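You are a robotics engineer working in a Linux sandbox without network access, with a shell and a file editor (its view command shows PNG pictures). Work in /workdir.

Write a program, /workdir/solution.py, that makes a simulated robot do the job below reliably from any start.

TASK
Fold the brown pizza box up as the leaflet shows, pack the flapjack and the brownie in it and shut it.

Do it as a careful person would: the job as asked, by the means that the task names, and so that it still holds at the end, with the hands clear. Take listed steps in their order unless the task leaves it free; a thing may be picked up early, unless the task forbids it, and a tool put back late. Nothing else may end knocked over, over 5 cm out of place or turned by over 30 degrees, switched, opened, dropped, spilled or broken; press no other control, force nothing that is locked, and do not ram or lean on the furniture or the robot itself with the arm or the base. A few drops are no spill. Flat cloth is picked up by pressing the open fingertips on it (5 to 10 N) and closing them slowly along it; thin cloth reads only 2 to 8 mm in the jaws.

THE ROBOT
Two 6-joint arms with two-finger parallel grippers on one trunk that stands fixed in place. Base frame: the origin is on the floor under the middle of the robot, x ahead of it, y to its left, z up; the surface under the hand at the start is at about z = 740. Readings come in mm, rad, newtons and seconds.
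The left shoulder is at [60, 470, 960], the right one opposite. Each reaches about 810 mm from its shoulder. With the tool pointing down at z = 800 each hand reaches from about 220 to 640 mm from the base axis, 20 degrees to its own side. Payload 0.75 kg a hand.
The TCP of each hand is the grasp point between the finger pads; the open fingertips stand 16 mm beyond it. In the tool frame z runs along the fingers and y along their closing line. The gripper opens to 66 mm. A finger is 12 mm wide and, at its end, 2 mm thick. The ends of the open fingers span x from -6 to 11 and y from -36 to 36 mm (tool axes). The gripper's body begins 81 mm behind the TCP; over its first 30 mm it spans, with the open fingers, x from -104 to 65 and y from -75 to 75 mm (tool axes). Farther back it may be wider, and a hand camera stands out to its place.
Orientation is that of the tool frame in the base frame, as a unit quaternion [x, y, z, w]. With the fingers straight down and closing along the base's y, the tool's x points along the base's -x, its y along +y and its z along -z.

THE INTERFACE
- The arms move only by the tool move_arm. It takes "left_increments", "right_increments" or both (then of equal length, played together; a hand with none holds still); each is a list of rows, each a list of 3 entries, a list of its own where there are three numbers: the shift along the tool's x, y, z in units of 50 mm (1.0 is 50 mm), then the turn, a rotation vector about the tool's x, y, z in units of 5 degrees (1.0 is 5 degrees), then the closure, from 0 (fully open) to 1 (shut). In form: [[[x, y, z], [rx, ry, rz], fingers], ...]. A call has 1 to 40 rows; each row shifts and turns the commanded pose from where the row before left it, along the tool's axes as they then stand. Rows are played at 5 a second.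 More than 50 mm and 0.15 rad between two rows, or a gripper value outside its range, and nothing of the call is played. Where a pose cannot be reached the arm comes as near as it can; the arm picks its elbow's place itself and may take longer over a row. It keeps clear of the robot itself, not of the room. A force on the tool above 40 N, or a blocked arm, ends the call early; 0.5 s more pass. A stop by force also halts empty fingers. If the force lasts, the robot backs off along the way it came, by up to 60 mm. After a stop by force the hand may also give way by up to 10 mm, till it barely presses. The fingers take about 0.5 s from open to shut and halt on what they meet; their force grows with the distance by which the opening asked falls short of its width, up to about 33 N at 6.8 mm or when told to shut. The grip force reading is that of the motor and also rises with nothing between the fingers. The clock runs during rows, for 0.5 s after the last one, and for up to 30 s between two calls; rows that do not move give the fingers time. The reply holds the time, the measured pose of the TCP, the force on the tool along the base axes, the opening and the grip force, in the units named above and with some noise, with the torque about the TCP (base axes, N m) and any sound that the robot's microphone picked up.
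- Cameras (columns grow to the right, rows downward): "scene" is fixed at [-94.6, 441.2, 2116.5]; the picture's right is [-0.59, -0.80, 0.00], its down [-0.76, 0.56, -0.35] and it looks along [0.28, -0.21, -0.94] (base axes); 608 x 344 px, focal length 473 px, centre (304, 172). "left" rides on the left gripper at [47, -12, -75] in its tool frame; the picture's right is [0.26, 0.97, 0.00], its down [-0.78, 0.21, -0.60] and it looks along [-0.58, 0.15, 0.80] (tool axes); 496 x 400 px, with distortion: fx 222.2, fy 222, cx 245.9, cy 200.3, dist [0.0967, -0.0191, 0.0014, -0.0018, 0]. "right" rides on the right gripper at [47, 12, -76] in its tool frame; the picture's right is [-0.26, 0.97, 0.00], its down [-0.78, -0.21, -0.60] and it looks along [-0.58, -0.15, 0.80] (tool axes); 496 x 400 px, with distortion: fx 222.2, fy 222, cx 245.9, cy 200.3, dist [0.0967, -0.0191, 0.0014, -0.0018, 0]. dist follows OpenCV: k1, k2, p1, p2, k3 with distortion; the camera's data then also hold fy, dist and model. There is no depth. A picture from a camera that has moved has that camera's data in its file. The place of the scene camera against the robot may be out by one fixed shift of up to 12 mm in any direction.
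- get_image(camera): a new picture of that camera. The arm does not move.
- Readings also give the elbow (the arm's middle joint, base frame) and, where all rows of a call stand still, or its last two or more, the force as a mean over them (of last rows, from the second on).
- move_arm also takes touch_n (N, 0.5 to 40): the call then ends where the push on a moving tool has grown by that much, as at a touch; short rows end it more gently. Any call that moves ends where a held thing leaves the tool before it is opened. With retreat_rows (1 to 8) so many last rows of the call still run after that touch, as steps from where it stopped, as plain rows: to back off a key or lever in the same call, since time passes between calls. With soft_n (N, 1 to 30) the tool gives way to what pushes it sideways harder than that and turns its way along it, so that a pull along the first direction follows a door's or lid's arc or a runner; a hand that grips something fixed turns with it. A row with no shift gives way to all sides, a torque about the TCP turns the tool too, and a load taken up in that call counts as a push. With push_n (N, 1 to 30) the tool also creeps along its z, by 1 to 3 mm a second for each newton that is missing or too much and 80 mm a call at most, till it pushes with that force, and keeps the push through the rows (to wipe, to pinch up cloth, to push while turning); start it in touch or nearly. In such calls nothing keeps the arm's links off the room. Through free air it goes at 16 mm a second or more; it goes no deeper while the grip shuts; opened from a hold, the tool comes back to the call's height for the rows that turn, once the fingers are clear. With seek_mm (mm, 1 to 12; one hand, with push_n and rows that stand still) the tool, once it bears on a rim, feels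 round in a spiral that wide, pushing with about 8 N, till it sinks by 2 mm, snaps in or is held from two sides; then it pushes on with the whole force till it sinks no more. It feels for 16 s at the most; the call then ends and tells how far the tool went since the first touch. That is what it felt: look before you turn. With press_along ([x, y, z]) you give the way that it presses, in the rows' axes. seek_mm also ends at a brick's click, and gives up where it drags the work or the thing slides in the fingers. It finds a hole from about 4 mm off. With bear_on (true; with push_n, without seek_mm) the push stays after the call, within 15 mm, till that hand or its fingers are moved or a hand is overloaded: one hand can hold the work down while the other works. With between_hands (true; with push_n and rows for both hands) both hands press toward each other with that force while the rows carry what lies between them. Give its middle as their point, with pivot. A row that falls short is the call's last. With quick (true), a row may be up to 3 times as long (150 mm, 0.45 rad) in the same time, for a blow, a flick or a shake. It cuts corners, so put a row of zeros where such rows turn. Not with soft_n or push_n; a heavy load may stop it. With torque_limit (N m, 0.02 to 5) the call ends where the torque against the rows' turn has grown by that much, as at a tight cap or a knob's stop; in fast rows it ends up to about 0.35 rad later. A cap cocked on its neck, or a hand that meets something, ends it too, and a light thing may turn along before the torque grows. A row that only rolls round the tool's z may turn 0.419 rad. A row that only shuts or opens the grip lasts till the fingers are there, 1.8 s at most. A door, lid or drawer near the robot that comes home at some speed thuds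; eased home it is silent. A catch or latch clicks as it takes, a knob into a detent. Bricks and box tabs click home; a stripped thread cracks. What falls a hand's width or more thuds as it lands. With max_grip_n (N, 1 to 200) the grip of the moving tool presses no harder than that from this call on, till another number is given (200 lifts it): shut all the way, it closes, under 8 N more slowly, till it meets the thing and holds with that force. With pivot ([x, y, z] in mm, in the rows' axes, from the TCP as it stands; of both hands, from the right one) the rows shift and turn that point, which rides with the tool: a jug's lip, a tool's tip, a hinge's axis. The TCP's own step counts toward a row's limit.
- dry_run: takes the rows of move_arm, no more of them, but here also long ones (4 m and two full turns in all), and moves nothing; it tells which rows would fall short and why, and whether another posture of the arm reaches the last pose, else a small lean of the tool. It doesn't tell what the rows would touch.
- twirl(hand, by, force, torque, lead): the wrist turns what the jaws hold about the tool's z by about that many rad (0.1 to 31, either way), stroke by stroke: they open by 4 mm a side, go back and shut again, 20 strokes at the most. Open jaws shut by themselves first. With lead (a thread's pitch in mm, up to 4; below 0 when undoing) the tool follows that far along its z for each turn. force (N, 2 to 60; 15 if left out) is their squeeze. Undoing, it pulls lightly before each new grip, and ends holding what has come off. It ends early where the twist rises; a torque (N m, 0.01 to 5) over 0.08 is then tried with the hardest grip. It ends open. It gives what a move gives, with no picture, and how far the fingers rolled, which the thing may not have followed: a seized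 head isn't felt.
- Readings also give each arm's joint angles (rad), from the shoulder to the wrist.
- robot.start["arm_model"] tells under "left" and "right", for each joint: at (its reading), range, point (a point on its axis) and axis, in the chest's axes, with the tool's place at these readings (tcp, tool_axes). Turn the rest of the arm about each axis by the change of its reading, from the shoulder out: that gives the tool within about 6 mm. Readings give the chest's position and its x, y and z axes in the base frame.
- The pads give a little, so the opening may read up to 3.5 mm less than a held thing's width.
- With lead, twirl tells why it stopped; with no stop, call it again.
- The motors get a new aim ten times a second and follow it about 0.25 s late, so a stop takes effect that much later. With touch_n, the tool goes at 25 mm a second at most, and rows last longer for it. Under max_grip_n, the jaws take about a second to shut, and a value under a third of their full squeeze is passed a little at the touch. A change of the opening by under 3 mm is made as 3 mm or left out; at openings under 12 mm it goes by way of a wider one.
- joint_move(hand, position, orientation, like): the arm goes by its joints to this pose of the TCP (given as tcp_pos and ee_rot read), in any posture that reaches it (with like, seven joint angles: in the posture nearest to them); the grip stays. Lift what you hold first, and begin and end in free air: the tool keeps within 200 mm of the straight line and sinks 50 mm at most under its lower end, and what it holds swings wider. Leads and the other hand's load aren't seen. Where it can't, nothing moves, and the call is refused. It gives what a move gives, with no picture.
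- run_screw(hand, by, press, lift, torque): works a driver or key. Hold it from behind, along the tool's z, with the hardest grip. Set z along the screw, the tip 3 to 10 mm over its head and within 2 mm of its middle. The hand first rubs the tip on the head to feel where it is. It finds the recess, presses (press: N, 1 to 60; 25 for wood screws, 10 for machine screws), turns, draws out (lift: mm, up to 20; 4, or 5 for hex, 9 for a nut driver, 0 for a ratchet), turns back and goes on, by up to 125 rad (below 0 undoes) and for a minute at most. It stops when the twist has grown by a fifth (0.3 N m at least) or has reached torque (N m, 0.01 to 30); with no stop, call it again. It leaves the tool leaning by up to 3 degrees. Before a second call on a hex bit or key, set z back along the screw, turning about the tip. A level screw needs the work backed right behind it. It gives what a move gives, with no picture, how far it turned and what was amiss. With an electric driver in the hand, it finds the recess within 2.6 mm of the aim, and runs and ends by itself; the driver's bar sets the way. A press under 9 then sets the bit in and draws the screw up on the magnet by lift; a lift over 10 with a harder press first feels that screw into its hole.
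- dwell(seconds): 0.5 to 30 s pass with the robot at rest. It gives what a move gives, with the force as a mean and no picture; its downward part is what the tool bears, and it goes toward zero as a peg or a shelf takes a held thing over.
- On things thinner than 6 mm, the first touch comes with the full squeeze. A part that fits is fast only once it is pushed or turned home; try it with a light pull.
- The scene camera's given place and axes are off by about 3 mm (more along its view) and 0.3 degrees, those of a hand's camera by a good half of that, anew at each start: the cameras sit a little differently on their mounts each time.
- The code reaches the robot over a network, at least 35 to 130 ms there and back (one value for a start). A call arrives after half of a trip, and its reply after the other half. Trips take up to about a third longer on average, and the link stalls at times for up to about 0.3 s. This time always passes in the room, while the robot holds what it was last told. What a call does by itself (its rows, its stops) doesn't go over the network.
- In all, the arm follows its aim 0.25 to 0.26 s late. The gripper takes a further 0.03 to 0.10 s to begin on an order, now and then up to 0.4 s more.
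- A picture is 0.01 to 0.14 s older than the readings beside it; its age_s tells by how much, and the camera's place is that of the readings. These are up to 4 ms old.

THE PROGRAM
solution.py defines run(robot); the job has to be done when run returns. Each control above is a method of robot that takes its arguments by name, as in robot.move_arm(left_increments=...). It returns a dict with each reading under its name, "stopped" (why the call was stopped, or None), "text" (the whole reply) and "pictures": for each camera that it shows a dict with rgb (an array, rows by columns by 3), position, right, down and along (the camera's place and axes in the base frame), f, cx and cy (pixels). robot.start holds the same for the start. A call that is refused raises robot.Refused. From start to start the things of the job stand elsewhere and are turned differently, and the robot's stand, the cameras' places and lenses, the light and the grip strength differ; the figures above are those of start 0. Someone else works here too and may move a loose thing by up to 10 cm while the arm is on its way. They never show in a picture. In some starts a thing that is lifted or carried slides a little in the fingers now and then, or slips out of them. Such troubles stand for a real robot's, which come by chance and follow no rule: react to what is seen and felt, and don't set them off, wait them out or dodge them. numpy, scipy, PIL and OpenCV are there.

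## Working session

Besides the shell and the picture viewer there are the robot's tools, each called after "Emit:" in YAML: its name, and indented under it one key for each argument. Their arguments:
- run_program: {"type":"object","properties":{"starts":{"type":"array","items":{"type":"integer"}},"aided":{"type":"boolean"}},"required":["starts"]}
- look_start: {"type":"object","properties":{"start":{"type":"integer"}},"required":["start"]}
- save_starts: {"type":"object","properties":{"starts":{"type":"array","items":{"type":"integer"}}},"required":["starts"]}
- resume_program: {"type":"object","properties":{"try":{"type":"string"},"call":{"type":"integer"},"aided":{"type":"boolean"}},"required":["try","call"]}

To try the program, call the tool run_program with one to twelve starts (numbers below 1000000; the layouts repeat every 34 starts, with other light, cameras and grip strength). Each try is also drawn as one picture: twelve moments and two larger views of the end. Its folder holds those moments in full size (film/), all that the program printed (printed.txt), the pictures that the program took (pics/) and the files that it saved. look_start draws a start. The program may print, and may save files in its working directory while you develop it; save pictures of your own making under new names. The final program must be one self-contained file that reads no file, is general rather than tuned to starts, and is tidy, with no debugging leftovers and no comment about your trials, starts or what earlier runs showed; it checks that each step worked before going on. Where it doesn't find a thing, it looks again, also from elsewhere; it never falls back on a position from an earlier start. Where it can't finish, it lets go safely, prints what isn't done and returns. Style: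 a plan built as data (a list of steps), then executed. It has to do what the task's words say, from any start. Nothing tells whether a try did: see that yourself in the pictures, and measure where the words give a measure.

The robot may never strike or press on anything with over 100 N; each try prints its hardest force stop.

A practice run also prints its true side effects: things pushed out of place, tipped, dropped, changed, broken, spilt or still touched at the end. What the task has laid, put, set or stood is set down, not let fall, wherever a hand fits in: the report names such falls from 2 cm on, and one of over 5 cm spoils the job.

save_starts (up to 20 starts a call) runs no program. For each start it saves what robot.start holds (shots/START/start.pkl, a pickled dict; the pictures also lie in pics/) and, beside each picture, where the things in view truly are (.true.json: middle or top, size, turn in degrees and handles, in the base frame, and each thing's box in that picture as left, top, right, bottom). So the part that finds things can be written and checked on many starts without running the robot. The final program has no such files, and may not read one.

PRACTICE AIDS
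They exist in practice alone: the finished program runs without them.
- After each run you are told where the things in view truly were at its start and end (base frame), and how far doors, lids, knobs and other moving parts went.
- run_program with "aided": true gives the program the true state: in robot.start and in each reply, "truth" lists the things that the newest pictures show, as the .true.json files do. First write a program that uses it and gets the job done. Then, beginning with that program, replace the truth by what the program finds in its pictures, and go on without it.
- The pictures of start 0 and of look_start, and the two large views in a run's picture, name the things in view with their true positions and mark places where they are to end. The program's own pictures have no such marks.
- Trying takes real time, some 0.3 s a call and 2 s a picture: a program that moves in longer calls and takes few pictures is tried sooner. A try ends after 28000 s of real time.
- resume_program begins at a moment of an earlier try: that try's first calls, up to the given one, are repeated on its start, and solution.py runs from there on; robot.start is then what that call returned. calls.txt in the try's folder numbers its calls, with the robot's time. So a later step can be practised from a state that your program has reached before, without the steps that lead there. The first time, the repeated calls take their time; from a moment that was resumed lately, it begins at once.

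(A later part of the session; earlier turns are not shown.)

```bash
cd /workdir; cat src/a_geometry.py src/b_arm.py src/c_box.py
```

```text
"""Fold the pizza box as its leaflet shows, pack the two bars in it and shut it.

Lengths are in mm, angles in degrees, forces in N. Poses are 4 x 4 matrices.
"""
import itertools
import re
from contextlib import suppress
from copy import copy
from dataclasses import dataclass, replace

import cv2
import numpy as np
from scipy import ndimage, optimize
from scipy.sparse import coo_matrix
from scipy.sparse.csgraph import dijkstra
from scipy.spatial import cKDTree
from scipy.spatial.distance import cdist
from scipy.spatial.transform import Rotation

TABLE = 740.0                          # height of the table top
PLATE_FRONT, PLATE_TOP, PLATE_END = 175.0, 850.0, 675.0      # the robot's mounting plate, with some room round it


class Trouble(Exception):
    """A step did not work."""


# ---------------------------------------------------------------- geometry

inv = np.linalg.inv
norm = np.linalg.norm


def sin(degrees):
    return np.sin(np.radians(degrees))


def cos(degrees):
    return np.cos(np.radians(degrees))


def atan(y, x):
    return np.degrees(np.arctan2(y, x))


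def acos(x):
    return np.degrees(np.arccos(np.clip(x, -1, 1)))


def wrap(degrees, period=360):
    return (degrees + period / 2) % period - period / 2


def unit(v):
    return v / (norm(v, axis=-1, keepdims=True) + 1e-12)


def shift(x=0.0, y=0.0, z=0.0):
    xyz = np.stack(np.broadcast_arrays(x, y, z), -1)
    m = np.tile(np.eye(4), xyz.shape[:-1] + (1, 1))
    m[..., :3, 3] = xyz
    return m


def turn(axis, degrees):
    i, j = {'x': (1, 2), 'y': (2, 0), 'z': (0, 1)}[axis]
    m = np.tile(np.eye(4), np.shape(degrees) + (1, 1))
    m[..., i, i] = m[..., j, j] = cos(degrees)
    m[..., j, i] = sin(degrees)
    m[..., i, j] = -m[..., j, i]
    return m


def frame(position, axes):
    m = shift(*position)
    m[:3, :3] = axes
    return m


def on_table(x, y, yaw):
    return shift(x, y, TABLE) @ turn('z', yaw)


def place_of(pose):
    """x, y and yaw of a pose that lies on the table."""
    return np.array([pose[0, 3], pose[1, 3], atan(pose[1, 0], pose[0, 0])])


def from_vector(v):
    """The pose given by a shift and a rotation vector."""
    return frame(v[:3], Rotation.from_rotvec(v[3:], degrees=True).as_matrix())


def to_vector(pose):
    return np.r_[pose[:3, 3], Rotation.from_matrix(pose[:3, :3]).as_rotvec(degrees=True)]


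def apply(pose, points):
    return points @ np.swapaxes(pose[..., :3, :3], -1, -2) + pose[..., None, :3, 3]


def between(a, b, mm, degrees):
    """Poses from just after a up to b, no farther apart than given."""
    v = to_vector(inv(a) @ b)
    count = int(np.ceil(max(norm(v[:3]) / mm, norm(v[3:]) / degrees, 1e-3)))
    return [a @ from_vector(v * k / count) for k in range(1, count + 1)]


def grid(*axes):
    return np.stack(np.meshgrid(*axes, indexing='ij'), -1).reshape(-1, len(axes)).astype(float)


def pointing(azimuth, tilt, roll=0.0):
    """Fingers lean toward the azimuth, away from straight down; at roll 0 the jaws close across that way."""
    return turn('z', azimuth) @ turn('y', 180 - tilt) @ turn('z', roll)


# ---------------------------------------------------------------- the arms

OPEN = 66.0
FULL_GRIP = 200
TIP = shift(5, 0, 16)                  # between the finger ends, from the TCP; all hand poses are of this point
AXES = 'zyyzyz'
LIMITS = np.array([[-120, -95, 15, -168, 27, -168], [120, 70, 168, 168, 119, 168]])  # the wrist stays bent one way
REACH = 601.0                          # shoulder to wrist
STIFFNESS = 1.3                        # N for each mm that the fingers are off their aim, roughly
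SAG = np.array([0, -.15, -.17, -.34, -.17, 0])        # degrees per N m of the arm's own weight
GIVE = np.array([.63, .26, .27, .57, .54, 2.9])       # degrees per N m of load
MOST_GIVE = 5.6                                       # with more, the arm counts as blocked
PLAY = np.array([.24, .04, .14, .19, .17, .34])       # degrees by which friction holds a joint back ...
PLAY_PER_WEIGHT = np.array([0, .09, .13, 0, 0, 0])    # ... and more per N m that it bears

# The hand as balls (x, y, z, radius). The fingers' y counts from their pads.
FINGER_BALLS = np.array([[0, 1, -6, 6], [-2, 3, -22, 10], [-5, 6, -45, 16], [-8, 10, -72, 22]], float)
FINGER_CORNERS = np.array([[6, -1, 1], [6, 4, 1], [-6, -1, 1], [19, 28, -55], [14, 45, -90], [-35, -1, -90],
                           [-35, 45, -90]], float)
BODY_BALLS = np.array([[x, y, -115, 27] for x in (-21, 3) for y in (-55, -19, 19, 55)]
                      + [[42, y, -107, 24] for y in (-10, 10)]
                      + [[-62, 0, -142, 36], [-98, 0, -142, 36]]
                      + [[-8, 0, z, 38] for z in (-160, -195, -228)], float)
FOREARM_BALLS = np.array([[0, 0, z, 36] for z in range(0, 290, 40)], float)
UPPER_ARM_BALLS = 5


def hand_balls(gap):
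    finger = FINGER_BALLS + [0, gap / 2, 0, 0]
    return np.vstack([finger, finger * [1, -1, 1, 1], BODY_BALLS])


UPPER_HAND = hand_balls(0)[:, 2] < -30
ARM = slice(len(UPPER_HAND), None)     # the balls of forearm and upper arm


def placed(pose, balls):
    centres = apply(pose, balls[..., :3])
    return np.concatenate([centres, np.broadcast_to(balls[..., 3:], centres.shape[:-1] + (1,))], -1)


def thinned(balls, cell):
    return balls[np.unique(np.round(balls[:, :3] / cell), axis=0, return_index=True)[1]]


def apart(a, b):
    """The gap between each of the balls a and the nearest of the balls b."""
    flat = a.reshape(-1, 4)
    gaps = [(cdist(some[:, :3], b[:, :3]) - b[:, 3]).min(1) for some in np.array_split(flat, len(flat) // 2000 + 1)]
    return (np.concatenate(gaps) - flat[:, 3]).reshape(a.shape[:-1])


@dataclass
class Way:
    """A waypoint of one hand."""
    pose: np.ndarray
    gap: float = OPEN
    load: tuple = (0, 0, 0)            # the force that the fingers are to exert there
    pace: float = 20                   # mm a row
    rest: int = 0                      # rows to stand still there

    def within(self, pose):
        return replace(self, pose=pose @ self.pose, load=pose[:3, :3] @ self.load)


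class Arm:
    """Kinematics and compliance of one arm. Joint angles are true ones, and alike for both sides."""

    def __init__(self, name, start):
        self.name = name
        self.side = 1 if name == 'left' else -1
        model = start['arm_model'][name]
        point = np.array(model['point'])
        self.shoulder = point[1] + np.round(start['chest position'])
        upper = point[3] - point[1]
        self.upper, self.fore = norm(upper), norm(point[5] - point[3])
        self.bend = atan(norm(upper[:2]), upper[2]) - np.degrees(model['at'][1])
        self.hand = shift(z=norm(model['tcp'] - point[5])) @ TIP
        self.offset = np.zeros(6)      # true minus read joint angles
        self.seat = np.eye(4)          # takes the arm from where it should be mounted to where it is
        self.lean = np.zeros(6)        # the way that each joint last turned
        self.load = np.zeros(3)
        self.read(start)
        self.gap = OPEN if self.width > OPEN - 3 else self.width
        self.mount = inv(self.read_tip) @ camera_pose(start['pictures'][name])   # as the robot takes it to be
        self.camera = self.mount       # as it is found to be
        self.sync()

    def frames(self, q):
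        """The frames of the six joints and of the fingertips."""
        links = [shift(), shift(self.upper * sin(self.bend), 0, self.upper * cos(self.bend)),
                 shift(z=self.fore), shift(), shift(), self.hand]
        frames = [self.seat @ shift(*self.shoulder)]
        for j, link in enumerate(links):
            joint = frames.pop() @ turn(AXES[j], q[..., j])
            frames += [joint, joint @ link]
        return frames

    def forward(self, q):
        return self.frames(q)[-1]

    def solve(self, tip):
        """Joint angles for these poses, and how far inside the arm's range they lie (about in mm)."""
        wrist = inv(self.seat) @ tip @ inv(self.hand)
        w = wrist[..., :3, 3] - self.shoulder
        out, far = norm(w[..., :2], axis=-1), norm(w, axis=-1)
        azimuth, rise = atan(w[..., 1], w[..., 0]), atan(w[..., 2], out)
        excess = self.upper ** 2 - self.fore ** 2
        lift = 90 - self.bend - rise - acos((far ** 2 + excess) / (2 * self.upper * far))
        pitch = 90 - rise + acos((far ** 2 - excess) / (2 * self.fore * far))
        m = turn('y', -pitch) @ turn('z', -azimuth) @ wrist
        q = np.stack([azimuth, lift, pitch - lift, atan(m[..., 1, 2], m[..., 0, 2]),
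                      acos(m[..., 2, 2]), atan(m[..., 2, 1], -m[..., 2, 0])], -1)
        return q, np.minimum(self.slack(q), np.minimum(REACH - far, out - 170))

    @staticmethod
    def slack(q):
        housing = np.maximum(88 - q[..., 4], 125 - np.abs(q[..., 5]))   # it meets the forearm
        return 2 * np.minimum(np.minimum(q - LIMITS[0], LIMITS[1] - q).min(-1), housing)

    def balls(self, q, gap):
        """The hand, then forearm and upper arm, as balls."""
        frames = self.frames(q)
        upper = np.array([[0, 0, z, 45] for z in np.linspace(0, self.upper, UPPER_ARM_BALLS)])
        return np.concatenate([placed(frames[-1], hand_balls(gap)), placed(frames[2], FOREARM_BALLS),
                               placed(frames[1], upper)], -2)

    def read(self, reply):
        axes = Rotation.from_quat(reply[self.name + '_ee_rot']).as_matrix()
        self.read_tip = frame(reply[self.name + '_tcp_pos'], axes) @ TIP
        self.q = self.solve(self.seat @ self.read_tip)[0] + self.offset
        self.tip = self.forward(self.q)
        self.width, self.force = reply[self.name + '_grip_width'], np.array(reply[self.name + '_wrist_force'])

    @property
    def holds_bar(self):
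        return self.gap == 0 and 40 < self.width < 57

    def sync(self):
        """Take the place that the unloaded arm has got to as the one that it was sent to."""
        self.goal, self.load = self.q, np.zeros(3)
        self.sent = self.command(self.q, lean=self.lean)

    def command(self, q, load=(0, 0, 0), lean=0):
        """The TCP pose to ask for, so that the soft joints come to rest at q under that load."""
        frames = self.frames(q)
        at = np.array([f[:3, 3] for f in frames])
        axes = np.array([f[:3, 'xyz'.index(a)] for f, a in zip(frames, AXES)])

        def torque(point, force, joints):
            return (np.cross(point - at[:6], force) * axes).sum(1) * (np.arange(6) < joints) / 1000

        weight = (torque((at[1] + at[2]) / 2, [0, 0, -7.8], 2) + torque((at[2] + at[3]) / 2, [0, 0, -7.8], 4)
                  + torque(apply(frames[6], np.array([[-5, 0, -136]]))[0], [0, 0, -8.8], 6))
        give = GIVE * torque(at[6], load, 6)
        give /= max(1, abs(give).max() / MOST_GIVE)
        ahead = SAG * weight + give + lean * (PLAY + PLAY_PER_WEIGHT * abs(weight))
        return inv(self.seat) @ self.forward(q - self.offset + ahead) @ inv(TIP)

    def aim(self, q):
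        """The TCP pose and the opening to ask for, with q as the next goal."""
        self.lean = np.clip(self.lean + (q - self.goal) / .11, -1, 1)
        self.goal = q
        return self.command(q, self.load, self.lean), self.gap

    def aims(self, ways):
        """The aims that lead through the waypoints on straight lines."""
        aims = []
        for way in ways:
            poses = between(self.forward(self.goal), way.pose, way.pace, 6)
            loads = np.linspace(self.load, way.load, len(poses) + 1)[1:]
            self.gap = way.gap
            for pose, self.load in zip(poses, loads):
                q, slack = self.solve(pose)
                if slack < -10 or abs(q - self.goal).max() > 40:
                    raise Trouble(f'the {self.name} hand cannot reach')
                aims.append(self.aim(q))
            aims += aims[-1:] * way.rest
        return aims

    def brace(self, load, count):
        """So many aims by which the hand stays where it is and comes to exert that force."""
        aims = []
        for self.load in np.linspace(self.load, load, count + 1)[1:]:
            aims.append(self.aim(self.goal))
        return aims

    def rows(self, pose, gap, count):
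        """So many rows for move_arm that lead from the last aim to this one."""
        whole, rows = to_vector(inv(self.sent) @ pose), []
        for k in range(count):
            step = to_vector(inv(from_vector(whole * k / count)) @ from_vector(whole * (k + 1) / count))
            rows.append([(step[:3] / 50).tolist(), (step[3:] / 5).tolist(), float(1 - gap / OPEN)])
        self.sent = pose
        return rows

    def swing(self, a, b):
        """Joint angles on the straight way in joint space from just after a up to b."""
        tips = self.forward(np.linspace(a, b, 9))[:, :3, 3]
        count = max(norm(np.diff(tips, axis=0), axis=1).max() * 8 / 44, norm(b - a) / 8.5, 1)
        return np.linspace(a, b, int(np.ceil(count)) + 1)[1:]


def camera_pose(picture):
    return frame(picture['position'], Rotation.from_matrix(
        np.array([picture['right'], picture['down'], picture['along']]).T).as_matrix())


# ---------------------------------------------------------------- the things
# Box frame: origin under the middle of the base, x to the right side wall, y toward the lid.

CARD = 3.0
PARKING = 6.0                          # what it costs to lay a bar aside, where a move of the box costs about 3


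@dataclass
class Panel:
    outline: np.ndarray                # on the flat blank
    parent: str = ''
    hinge: tuple = (0, 0, 0)           # a point of the crease, and the way from the panel across it

    @property
    def crease(self):
        """A frame on the table under the crease, its x pointing away from the panel."""
        return shift(*self.hinge[:2]) @ turn('z', self.hinge[2])


def both_sides(half):
    return np.array(half + [(-x, y) for x, y in reversed(half)], float)


def blank_panels():
    panels = {
        'base': Panel(both_sides([(86.5, -91.5), (86.5, 91.5)])),
        'front wall': Panel(both_sides([(88, -148.5), (88, -91.5)]), 'base', (0, -91.5, 90)),
        'wall top': Panel(both_sides([(84.2, -155.4), (84.2, -148.5)]), 'front wall', (0, -148.5, 90)),
        'inner wall': Panel(both_sides([(34, -211.5), (35, -214.5), (63, -214.5), (64, -211.5), (81.4, -211.5),
                                        (84.2, -155.4)]), 'wall top', (0, -155.4, 90)),
        'back wall': Panel(both_sides([(88, 91.5), (88, 148.5)]), 'base', (0, 91.5, -90)),
        'lid': Panel(both_sides([(83.5, 148.5), (83.5, 322)]), 'back wall', (0, 148.5, -90)),
        'flap': Panel(both_sides([(78.3, 322), (66.4, 372)]), 'lid', (0, 322, -90)),
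    }
    wall = np.array([(86.5, -88.3), (144.2, -88.3), (144.2, 88.3), (86.5, 88.3)])
    ear = np.array([(89, 88.3), (142.4, 88.3), (142.4, 126.5), (132.5, 148.2), (89, 148.2)])
    wing = np.array([(82, 154), (92, 156.7), (104, 164.3), (115.5, 178.5), (124, 192.5), (132, 209.5), (132, 296.5),
                     (82, 316.3)])
    for side, u in (('right', 1), ('left', -1)):
        panels[f'{side} wall'] = Panel(wall * [u, 1], 'base', (86.5 * u, 0, 90 + 90 * u))
        panels[f'{side} wing'] = Panel(wing * [u, 1], 'lid', (82 * u, 250, 90 + 90 * u))
        for end, v in (('back', 1), ('front', -1)):
            panels[f'{side} {end} ear'] = Panel(ear * [u, v], f'{side} wall', (86.5 * u, 88.3 * v, -90 * v))
    return panels


def rim(outline, spacing, inset=0.0):
    """Points along an outline, and the way outward at each."""
    ahead = np.roll(outline, -1, 0)
    sense = np.sign((outline[:, 0] * ahead[:, 1] - outline[:, 1] * ahead[:, 0]).sum())
    points, normals = [], []
    for a, b in zip(outline, ahead):
        length, along = norm(b - a), unit(b - a)
        if length > 3 * inset:
            for s in np.linspace(inset, length - inset, int((length - 2 * inset) / spacing + 1.5)):
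                points.append(a + along * s)
                normals.append(sense * np.array([along[1], -along[0]]))
    return np.array(points), np.array(normals)


def with_column(points, value):
    return np.c_[points, np.broadcast_to(value, len(points))]


class Shape:
    """Flat panels joined by creases. Its state is x, y, yaw and one angle for each panel."""

    def __init__(self, panels, thickness):
        self.panels, self.thickness, self.names = panels, thickness, list(panels)
        self.pivots = [p.crease @ shift(z=thickness / 2) for p in panels.values()]
        rims = [rim(p.outline, 5, 3) for p in panels.values()]
        self.rim, self.normal = np.vstack([r[0] for r in rims]), np.vstack([r[1] for r in rims])
        self.owner = np.concatenate([np.full(len(r[0]), k) for k, r in enumerate(rims)])
        self.border = [rim(p.outline, 20)[0] for p in panels.values()]

    def parts(self, state):
        """For each panel, the pose that takes it from the flat blank to its place."""
        poses = {'': on_table(state[..., 0], state[..., 1], state[..., 2])}
        for k, ((name, panel), pivot) in enumerate(zip(self.panels.items(), self.pivots)):
            poses[name] = poses[panel.parent] @ pivot @ turn('y', state[..., 3 + k]) @ inv(pivot)
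        return np.stack([poses[name] for name in self.names], -3)

    def state(self, angles, place=(0, 0, 0)):
        return np.r_[place, [angles.get(name, 0.0) for name in self.names]]

    def outlines(self, state):
        """For each panel, points round its underside where it is now."""
        return [apply(part, with_column(border, 0)) for part, border in zip(self.parts(state), self.border)]

    def balls(self, state, without=()):
        points = []
        for name, pose, border in zip(self.names, self.parts(state), self.border):
            middle = border.mean(0)
            for scale in (1, .65, .3) if np.ptp(border, axis=0).min() > 100 else (1,):
                if name not in without:
                    points.append(apply(pose, with_column(middle + scale * (border - middle), self.thickness / 2)))
        return with_column(np.vstack(points), self.thickness / 2)


BOX = Shape(blank_panels(), CARD)
BAR = Shape({'bar': Panel(both_sides([(26, -62.5), (26, 62.5)]))}, 16.0)
BAR_BALLS = BAR.balls(BAR.state({})) - [0, 0, TABLE, 0]
# Weights for the logarithms of red, green and blue, over the table's, and a constant: 1 on that bar, 0 on card.
TINTS = {'flapjack': (-7.5, 14.4, -6.9, -.7), 'brownie': (5.7, -9.1, 3.4, 0)}


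class Thing:
    """What is believed about one thing: its state and the covariance of that."""

    def __init__(self, shape, place):
        self.shape, self.state = shape, shape.state({}, place)
        self.cov = np.eye(len(self.state)) * 1e-6

    @property
    def pose(self):
        return on_table(*self.state[:3])

    @property
    def angles(self):
        return dict(zip(self.shape.names, self.state[3:]))

    def expect(self, index, value, spread):
        self.state[index] = value
        self.cov[index], self.cov[:, index] = 0, 0
        self.cov[index, index] = np.square(spread)

    def expect_place(self, place, mm, degrees):
        self.expect([0, 1, 2], place, [mm, mm, degrees])

    def expect_angles(self, angles, spread):
        for name, angle in angles.items():
            self.expect(3 + self.shape.names.index(name), angle, spread)

    def roughly(self, mm, degrees, fold_degrees=0):
        """The same belief, but less sure of the place and of the creases that are folded."""
        belief = Thing(self.shape, self.state[:3])
        belief.expect_place(self.state[:3], mm, degrees)
        belief.expect_angles({name: angle for name, angle in self.angles.items() if abs(angle) > 3}, fold_degrees)
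        return belief

    def balls(self):
        return self.shape.balls(self.state)



class Bar(Thing):
    def __init__(self, name):
        super().__init__(BAR, (400, 0, 0))
        self.name = name
        self.lost = True               # it may lie elsewhere
        self.height = 0.0              # of what it lies on
        self.parking = PARKING
        self.handed_on = False         # it has been laid down for the other arm to take

    @property
    def pose(self):
        return shift(z=self.height) @ super().pose
```

```bash
cd /workdir; cat src/d_vision.py
```

```text
# ---------------------------------------------------------------- seeing

LEAFLET_WIDTH, LEAFLET_HEIGHT, LEAFLET_LEAN = 420.0, 265.0, 27.0
TABLE_FRONT, TABLE_BACK, TABLE_END = -450.0, 250.0, 650.0     # the table's edges, from the leaflet's lower edge
CELL = 4.0
MAP_X, MAP_Y = np.arange(-100, 1000, CELL), np.arange(-700, 900, CELL)
MAP = grid(MAP_X, MAP_Y).reshape(len(MAP_X), len(MAP_Y), 2)


class View:
    """A picture and the camera that took it."""

    def __init__(self, picture, arm=None):
        self.lens, self.arm = picture, arm
        self.read_q = arm.solve(arm.seat @ camera_pose(picture) @ inv(arm.mount))[0] if arm else None
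        self.rgb = picture['rgb'].astype(np.float32)
        total = self.rgb.sum(2)
        self.brown = cv2.GaussianBlur((self.rgb[..., 0] - self.rgb[..., 2]) / (total + 30), (0, 0), .8)
        self.light = cv2.GaussianBlur(total / 3, (0, 0), .8)
        self.dark = .45 * np.percentile(self.light, 70)
        for side in (1, -1) if arm else ():
            self.hide((FINGER_CORNERS + [0, arm.width / 2, 0]) * [1, side, 1], arm.mount)

    def hide(self, corners, pose):
        """Black out what lies behind a body with these corners."""
        for image in (self.light, self.brown):
            cv2.fillConvexPoly(image, cv2.convexHull(self.project(corners, pose).astype(np.int32)), 0)

    def of_bar(self, bar, box):
        """A copy in which this bar is browner than card, and the raised panels of the box are blacked out."""
        view, lit = copy(self), self.light > self.dark
        grey = np.percentile(self.brown[lit], 15)
        logs = np.log(cv2.GaussianBlur(self.rgb, (0, 0), 1) + 4)
        *weights, constant = TINTS[bar.name]
        tint = (logs - np.median(logs[lit & (self.brown <= grey + .01)], 0)) @ weights + constant
        view.alike = ndimage.grey_closing(np.minimum(vote(tint, .5, .3), vote(self.brown, grey + .06, .03)), 3)
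        view.brown = self.brown + .04 * cv2.GaussianBlur(view.alike, (0, 0), .6)
        view.light = np.where(self.brown > grey + .08, np.maximum(self.light, self.dark + 1), self.light)
        for outline in BOX.outlines(box.state):
            if outline[:, 2].max() > TABLE + 20:
                view.hide(outline, self.pose)
        return view

    def hide_balls(self, balls):
        around = unit(grid(*[(-1, 0, 1)] * 3))
        for ball in placed(inv(self.pose), balls):
            if ball[2] > 1.5 * ball[3]:
                self.hide(ball[:3] + ball[3] * around, np.eye(4))

    @property
    def pose(self):
        if self.arm is None:
            return camera_pose(self.lens)
        return self.arm.forward(self.read_q + self.arm.offset) @ self.arm.camera

    def project(self, points, pose):
        d = apply(inv(pose), points)
        depth = np.maximum(d[..., 2], 1)
        x, y = d[..., 0] / depth, d[..., 1] / depth
        k1, k2, p1, p2, _ = self.lens.get('dist', [0] * 5)
        r2 = np.minimum(x * x + y * y, 3)
        radial, near = 1 + k1 * r2 + k2 * r2 * r2, r2 < 3
        x, y = (x * radial + near * (2 * p1 * x * y + p2 * (r2 + 2 * x * x)),
                y * radial + near * (2 * p2 * x * y + p1 * (r2 + 2 * y * y)))
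        f, fy = self.lens['f'], self.lens.get('fy', self.lens['f'])
        return np.stack([x * f + self.lens['cx'], y * fy + self.lens['cy']], -1).clip(-3e4, 3e4)

    def in_the_open(self, points):
        """Which points the robot's plate does not hide."""
        eye = self.pose[:3, 3]
        crossing = points[..., 0] + (eye[0] - points[..., 0]) * (PLATE_TOP - 15 - TABLE) / max(eye[2] - TABLE, 120)
        return crossing > PLATE_FRONT - 10

    def silhouette(self, shape, state, pose):
        mask = np.zeros(self.light.shape, np.uint8)
        for part, border in zip(shape.parts(state), shape.border):
            for z in np.linspace(0, shape.thickness, 2 + int(shape.thickness / 4)):
                corners = self.project(apply(part, with_column(border, z)), pose)
                cv2.fillPoly(mask, [np.round(corners * 16).astype(np.int32)], 1, shift=4)
        return mask

    def agreement(self, shape, states, pose):
        """For each state of a thing, the brown pixels that it covers less the grey ones."""
        masks, lit = np.array([self.silhouette(shape, state, pose) for state in states]), self.light > self.dark
        level = (np.median(self.brown[lit & masks.all(0)]) + np.percentile(self.brown[lit], 15)) / 2
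        return (masks * lit * vote(self.brown, level, .03)).sum((1, 2))

    def from_above(self, image, height=0.0):
        """The image laid out on the map of the table; not a number where it shows nothing."""
        points = with_column(MAP.reshape(-1, 2), TABLE + height)
        pixels = self.project(points, self.pose)
        pixels[~self.in_the_open(points)] = -9
        pixels = pixels.reshape(MAP.shape).astype(np.float32)
        return cv2.remap(image, pixels, None, cv2.INTER_LINEAR, borderValue=[np.nan] * 3)


def sample(image, pixels, outside=np.nan):
    return ndimage.map_coordinates(image, [pixels[..., 1], pixels[..., 0]], output=float, order=1, cval=outside)


def match_outline(view, shape, state, pose, reach):
    """Look for the step from brown to grey across the shape's silhouette, up to so many pixels off.

    Gives the points of the rim that ought to show, their panels, the way outward in the picture,
    and the pixels where the step was found (not a number where none was).
    """
    parts = shape.parts(state)[shape.owner]

    def world(points, z):
        return apply(parts, with_column(points, z)[:, None])[:, 0]

    def pixels(points, z):
        return view.project(world(points, z), pose)

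    middle = pixels(shape.rim, shape.thickness / 2)
    along = pixels(shape.rim + shape.normal[:, ::-1] * [-1, 1], shape.thickness / 2) - middle
    outward = unit(along[:, ::-1] * [-1, 1])
    facing = ((pixels(shape.rim + shape.normal, shape.thickness / 2) - middle) * outward).sum(1)
    outward *= np.sign(facing)[:, None]
    height = shape.thickness * (((pixels(shape.rim, shape.thickness) - middle) * outward).sum(1) > 0)
    at = pixels(shape.rim, height)
    covered = view.silhouette(shape, state, pose)
    shows = (abs(facing) > .12 * norm(along, axis=1)) & view.in_the_open(world(shape.rim, 0))
    for step in (2, 4):
        shows &= sample(covered, at + step * outward, 1) < .3
    shows &= (sample(view.light, at + 3 * outward, 0) > view.dark) & (sample(view.light, at - 3 * outward, 0) > 0)
    at, outward = at[shows], outward[shows]

    steps = np.arange(-reach - 3, reach + 3.1, .5)
    line = at[:, None] + outward[:, None] * steps[:, None]
    brown, light = sample(view.brown, line), sample(view.light, line)
    clear = (brown[:, :-12] - brown[:, 12:] > .06) & (light[:, 12:] > view.dark)
    slope = np.where(clear, brown[:, 4:-8] - brown[:, 8:-4], 0)
    best, each = slope.argmax(1).clip(1, slope.shape[1] - 2), np.arange(len(at))
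    before, peak, after = (slope[each, best + k] for k in (-1, 0, 1))
    found = (peak > .025) & (peak >= np.maximum(before, after))
    off = steps[6:-6][best] + .25 * (before - after) / np.minimum(before - 2 * peak + after, -1e-9)
    target = at + outward * np.where(found, off, np.nan)[:, None]
    return with_column(shape.rim, height)[shows], shape.owner[shows], outward, target


@dataclass
class Fit:
    state: np.ndarray
    cov: np.ndarray
    camera: np.ndarray
    camera_cov: np.ndarray
    due: int                           # points of the rim that ought to lie on an edge in the picture
    hits: int                          # those that do

    @property
    def share(self):
        return self.hits / max(self.due, 1)


def fit_outline(view, shape, state, cov, camera_spread, reaches):
    """The state of a thing and the pose of the camera that best explain its silhouette in a picture."""
    size, pose = len(state), view.pose
    start = np.r_[state, np.zeros(6)]
    prior = np.diag(np.r_[np.zeros(size), np.asarray(camera_spread, float) ** -2])
    prior[:size, :size] = inv(cov)
    x, information, misses = start.copy(), prior, np.zeros(0)
    for reach in reaches:
        points, owner, outward, target = match_outline(view, shape, x[:size], pose @ from_vector(x[size:]), reach)
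        found = np.isfinite(target[:, 0])
        misses = np.full(len(found), np.inf)
        if found.sum() < 8:
            break
        noise = max(.8, reach / 3)
        for _ in range(3):
            trials = x + .01 * np.vstack([np.zeros(len(x)), np.eye(len(x))])
            world = apply(shape.parts(trials[:, :size])[:, owner[found]], points[found, None])[..., 0, :]
            cameras = pose @ np.array([from_vector(v) for v in trials[:, size:]])
            errors = ((view.project(world, cameras) - target[found]) * outward[found]).sum(-1)
            slopes = (errors[1:] - errors[0]) / .01
            weights = 1 / (1 + (errors[0] / max(.6, reach / 5)) ** 2) / noise ** 2
            information = prior + (slopes * weights) @ slopes.T
            x -= np.linalg.solve(information, slopes @ (weights * errors[0]) + prior @ (x - start))
        misses[found] = abs(errors[0])
    cov = inv(information)
    return Fit(x[:size], cov[:size, :size], pose @ from_vector(x[size:]), cov[size:, size:], len(misses),
               int((misses < 1.3).sum()))


def table_map(views):
    """Colours on the map, as multiples of the table's own; not a number where no picture shows anything."""
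    layers = [np.full(MAP.shape[:2] + (3,), np.nan)]
    for view in views:
        brown, light, rgb = map(view.from_above, (view.brown, view.light, view.rgb))
        lit = (light > view.dark) & (norm(MAP - [400, 100], axis=-1) < 450)
        if lit.sum() > 300:
            grey = np.percentile(brown[lit], 20)
            shown = (light > view.dark) | (brown > grey + .1)
            layers.append(np.where(shown[..., None], rgb / np.median(rgb[lit & (brown <= grey + .01)], 0), np.nan))
    layers = np.sort(layers, 0)
    count = np.isfinite(layers).sum(0, keepdims=True)
    return sum(np.take_along_axis(layers, k, 0)[0] for k in (count // 2, (count - 1) // 2)) / 2


def brownness(colours):
    return (colours[..., 0] - colours[..., 2]) / colours.sum(-1)


def vote(values, level, width):
    """From -1 well below the level to 1 well above it, and 0 where nothing is known."""
    return np.nan_to_num(np.clip((values - level) / width, -1, 1)).astype(np.float32)


def best_places(evidence, stencil, yaws, count, spacing):
    """The places (score, x, y, yaw) where a stencil, given for each yaw, agrees best with a map."""
    scores = np.array([cv2.filter2D(evidence, -1, stencil(yaw), borderType=cv2.BORDER_CONSTANT) for yaw in yaws])
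    places = []
    for _ in range(count):
        k, i, j = np.unravel_index(scores.argmax(), scores.shape)
        places.append((scores[k, i, j], MAP_X[i], MAP_Y[j], yaws[k]))
        alike = abs(wrap(yaws - yaws[k])) < spacing[1]
        scores[alike[:, None, None] & (norm(MAP - MAP[i, j], axis=-1) < spacing[0])] = -np.inf
    return places


def footprint_stencil(shape, angles, fringe):
    """Weights that add up to 1 over the shape as seen from above, and to -1 over a fringe round it."""
    def stencil(yaw):
        borders = [outline[:, 1::-1] / CELL for outline in shape.outlines(shape.state(angles, (0, 0, yaw)))]
        half = int(max(abs(b).max() for b in borders) + fringe / CELL + 2)
        inside = np.zeros((2 * half + 1,) * 2, np.uint8)
        for border in borders:
            cv2.fillPoly(inside, [np.round((border + half) * 16).astype(np.int32)], 1, shift=4)
        around = (ndimage.distance_transform_edt(1 - inside) <= fringe / CELL) & (inside == 0)
        return (inside / inside.sum() - around / around.sum()).astype(np.float32)
    return stencil


WIDE = (30, 30, 20, 12, 8, 5, 3, 3)
NARROW = (10, 10, 6, 4, 3, 3)
SCENE = [7, 7, 7, .3, .3, .3]          # how far a camera's pose may be out: the scene's,
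LOOSE = [12, 12, 12, 4, 4, 4]          # a hand's before its arm is calibrated,
TIGHT = [1, 1, 1, .2, .2, .2]          # and after


def find_box(views, angles, yaws, hand_spread):
    """The box, folded by these angles, or None. The first view is the scene's."""
    evidence = vote(brownness(table_map(views)), .09, .03)
    best, most = None, 60
    for _, *place in best_places(evidence, footprint_stencil(BOX, angles, 40), yaws, 4, (60, 40)):
        box, score = Thing(BOX, place), 0
        box.expect_place(place, 25, 6)
        box.expect_angles({name: angle for name, angle in angles.items() if angle}, 3)
        for view in views:
            fit = fit_outline(view, BOX, box.state, box.cov, *((hand_spread, WIDE) if view.arm else (SCENE, NARROW)))
            score += fit.hits * fit.share ** 2
            if fit.hits > 25 and fit.share > .45:
                box.state, box.cov = fit.state, fit.cov
        if score > most:
            best, most = box, score
    return best


def find_leaflet(colours):
    """A frame at the middle of the leaflet's lower edge, or None."""
    def stencil(yaw):
        cells = grid(*[np.arange(-70, 71) * CELL] * 2)
        deep, along = (cells @ turn('z', yaw)[:2, :2]).T
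        within = abs(along) < LEAFLET_WIDTH / 2
        paper = within & (deep > 0) & (deep < 14)
        front = within & (deep < 0) & (deep > -24)
        ends = ~within & (abs(along) < LEAFLET_WIDTH / 2 + 50) & (abs(deep) < 14)
        return (paper / paper.sum() - (front / front.sum() + ends / ends.sum()) / 2).reshape(141, 141).astype(np.float32)

    score, *place = best_places(vote(colours[..., 2], 1.25, .2), stencil, np.arange(-90, 91, 1.5), 1, (0, 0))[0]
    return on_table(*place) if score > 1 else None


def likeliest_place(views, room, bar):
    """Where on the table the views show most of a bar, and how well: 2 at best."""
    cells = with_column(MAP.reshape(-1, 2), TABLE)
    deep, along, _ = apply(inv(room.leaflet), cells).T
    beyond = (deep > -5) & (abs(along) < LEAFLET_WIDTH / 2 + deep / 3) | (room.support(cells) < -25)
    layers = []
    for view in views:
        view = view.of_bar(bar, room.box)
        layers.append(view.from_above(np.where(view.light > view.dark, view.alike, np.nan), BAR.thickness - 2))
    evidence = np.nansum(layers, 0) / np.isfinite(layers).sum(0).clip(1)
    evidence[beyond.reshape(evidence.shape)] = -1
    stencil = footprint_stencil(BAR, {}, 16)
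    score, *place = best_places(evidence.astype(np.float32), stencil, np.arange(-90, 90, 6.), 1, (0, 0))[0]
    return place, score


def find_bar(views, room, bar):
    """Look for a bar in the views. Tells whether a hand's camera shows it."""
    place, score = likeliest_place(views, room, bar)
    found = Thing(BAR, place).roughly(8, 6)
    for view in views if score > .9 else ():
        fit = fit_outline(view.of_bar(bar, room.box), BAR, found.state, found.cov, TIGHT, NARROW)
        if view.arm and fit.hits >= 20 and fit.share > .55:
            found.state, found.cov, bar.lost = fit.state, fit.cov, False
            room.put(bar, fit.state[:3])
    return not bar.lost


def calibrate(arms, views, blank):
    """Find the joint offsets and camera mounts that make all hand views agree on one flat blank. Tells whether they do."""
    joints, camera, seat = [1, .4, .55, 3, 1.8, 3], [1.3, 1.3, 3, .15, .15, .15], [4.5, 4.5, 1.5, .25, .25]
    spread = np.r_[np.tile(joints + camera + seat, 2), 30, 30, 6]
    place = blank.state[:3].copy()
    x = np.zeros(len(spread))

    def adopt(x):
        for arm, part in zip(arms, x[:-3].reshape(2, -1)):
            arm.offset, arm.camera = part[:6].copy(), arm.mount @ from_vector(part[6:12])
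            arm.seat = shift(*arm.shoulder) @ from_vector(np.r_[part[12:], 0]) @ shift(*-arm.shoulder)
        blank.expect_place(place + x[-3:], .01, .001)

    def misfits(x):
        adopt(x)
        return np.concatenate([x / spread] + [weight @ to_vector(inv(blank.pose @ seen) @ view.pose)
                                              for view, seen, weight in sights])

    for reaches in (WIDE, WIDE[2:], NARROW):
        adopt(x)
        sights = []
        for view in views:
            fit = fit_outline(view, BOX, blank.state, blank.cov, [20, 20, 20, 5, 5, 5], reaches)
            if fit.hits > 40 and fit.share > .55:
                cov = fit.camera_cov + np.diag([.4] * 3 + [.1] * 3) ** 2
                sights.append((view, inv(blank.pose) @ fit.camera, np.linalg.cholesky(inv(cov)).T))
        result = optimize.least_squares(misfits, x, loss='soft_l1', f_scale=2, x_scale=spread)
        x = result.x
    adopt(x)
    agree = [view.arm for view in views if fit_outline(view, BOX, blank.state, blank.cov, TIGHT, (3, 3)).share > .6]
    return len(agree) >= .75 * len(views) and all(agree.count(arm) >= 4 for arm in arms)
```

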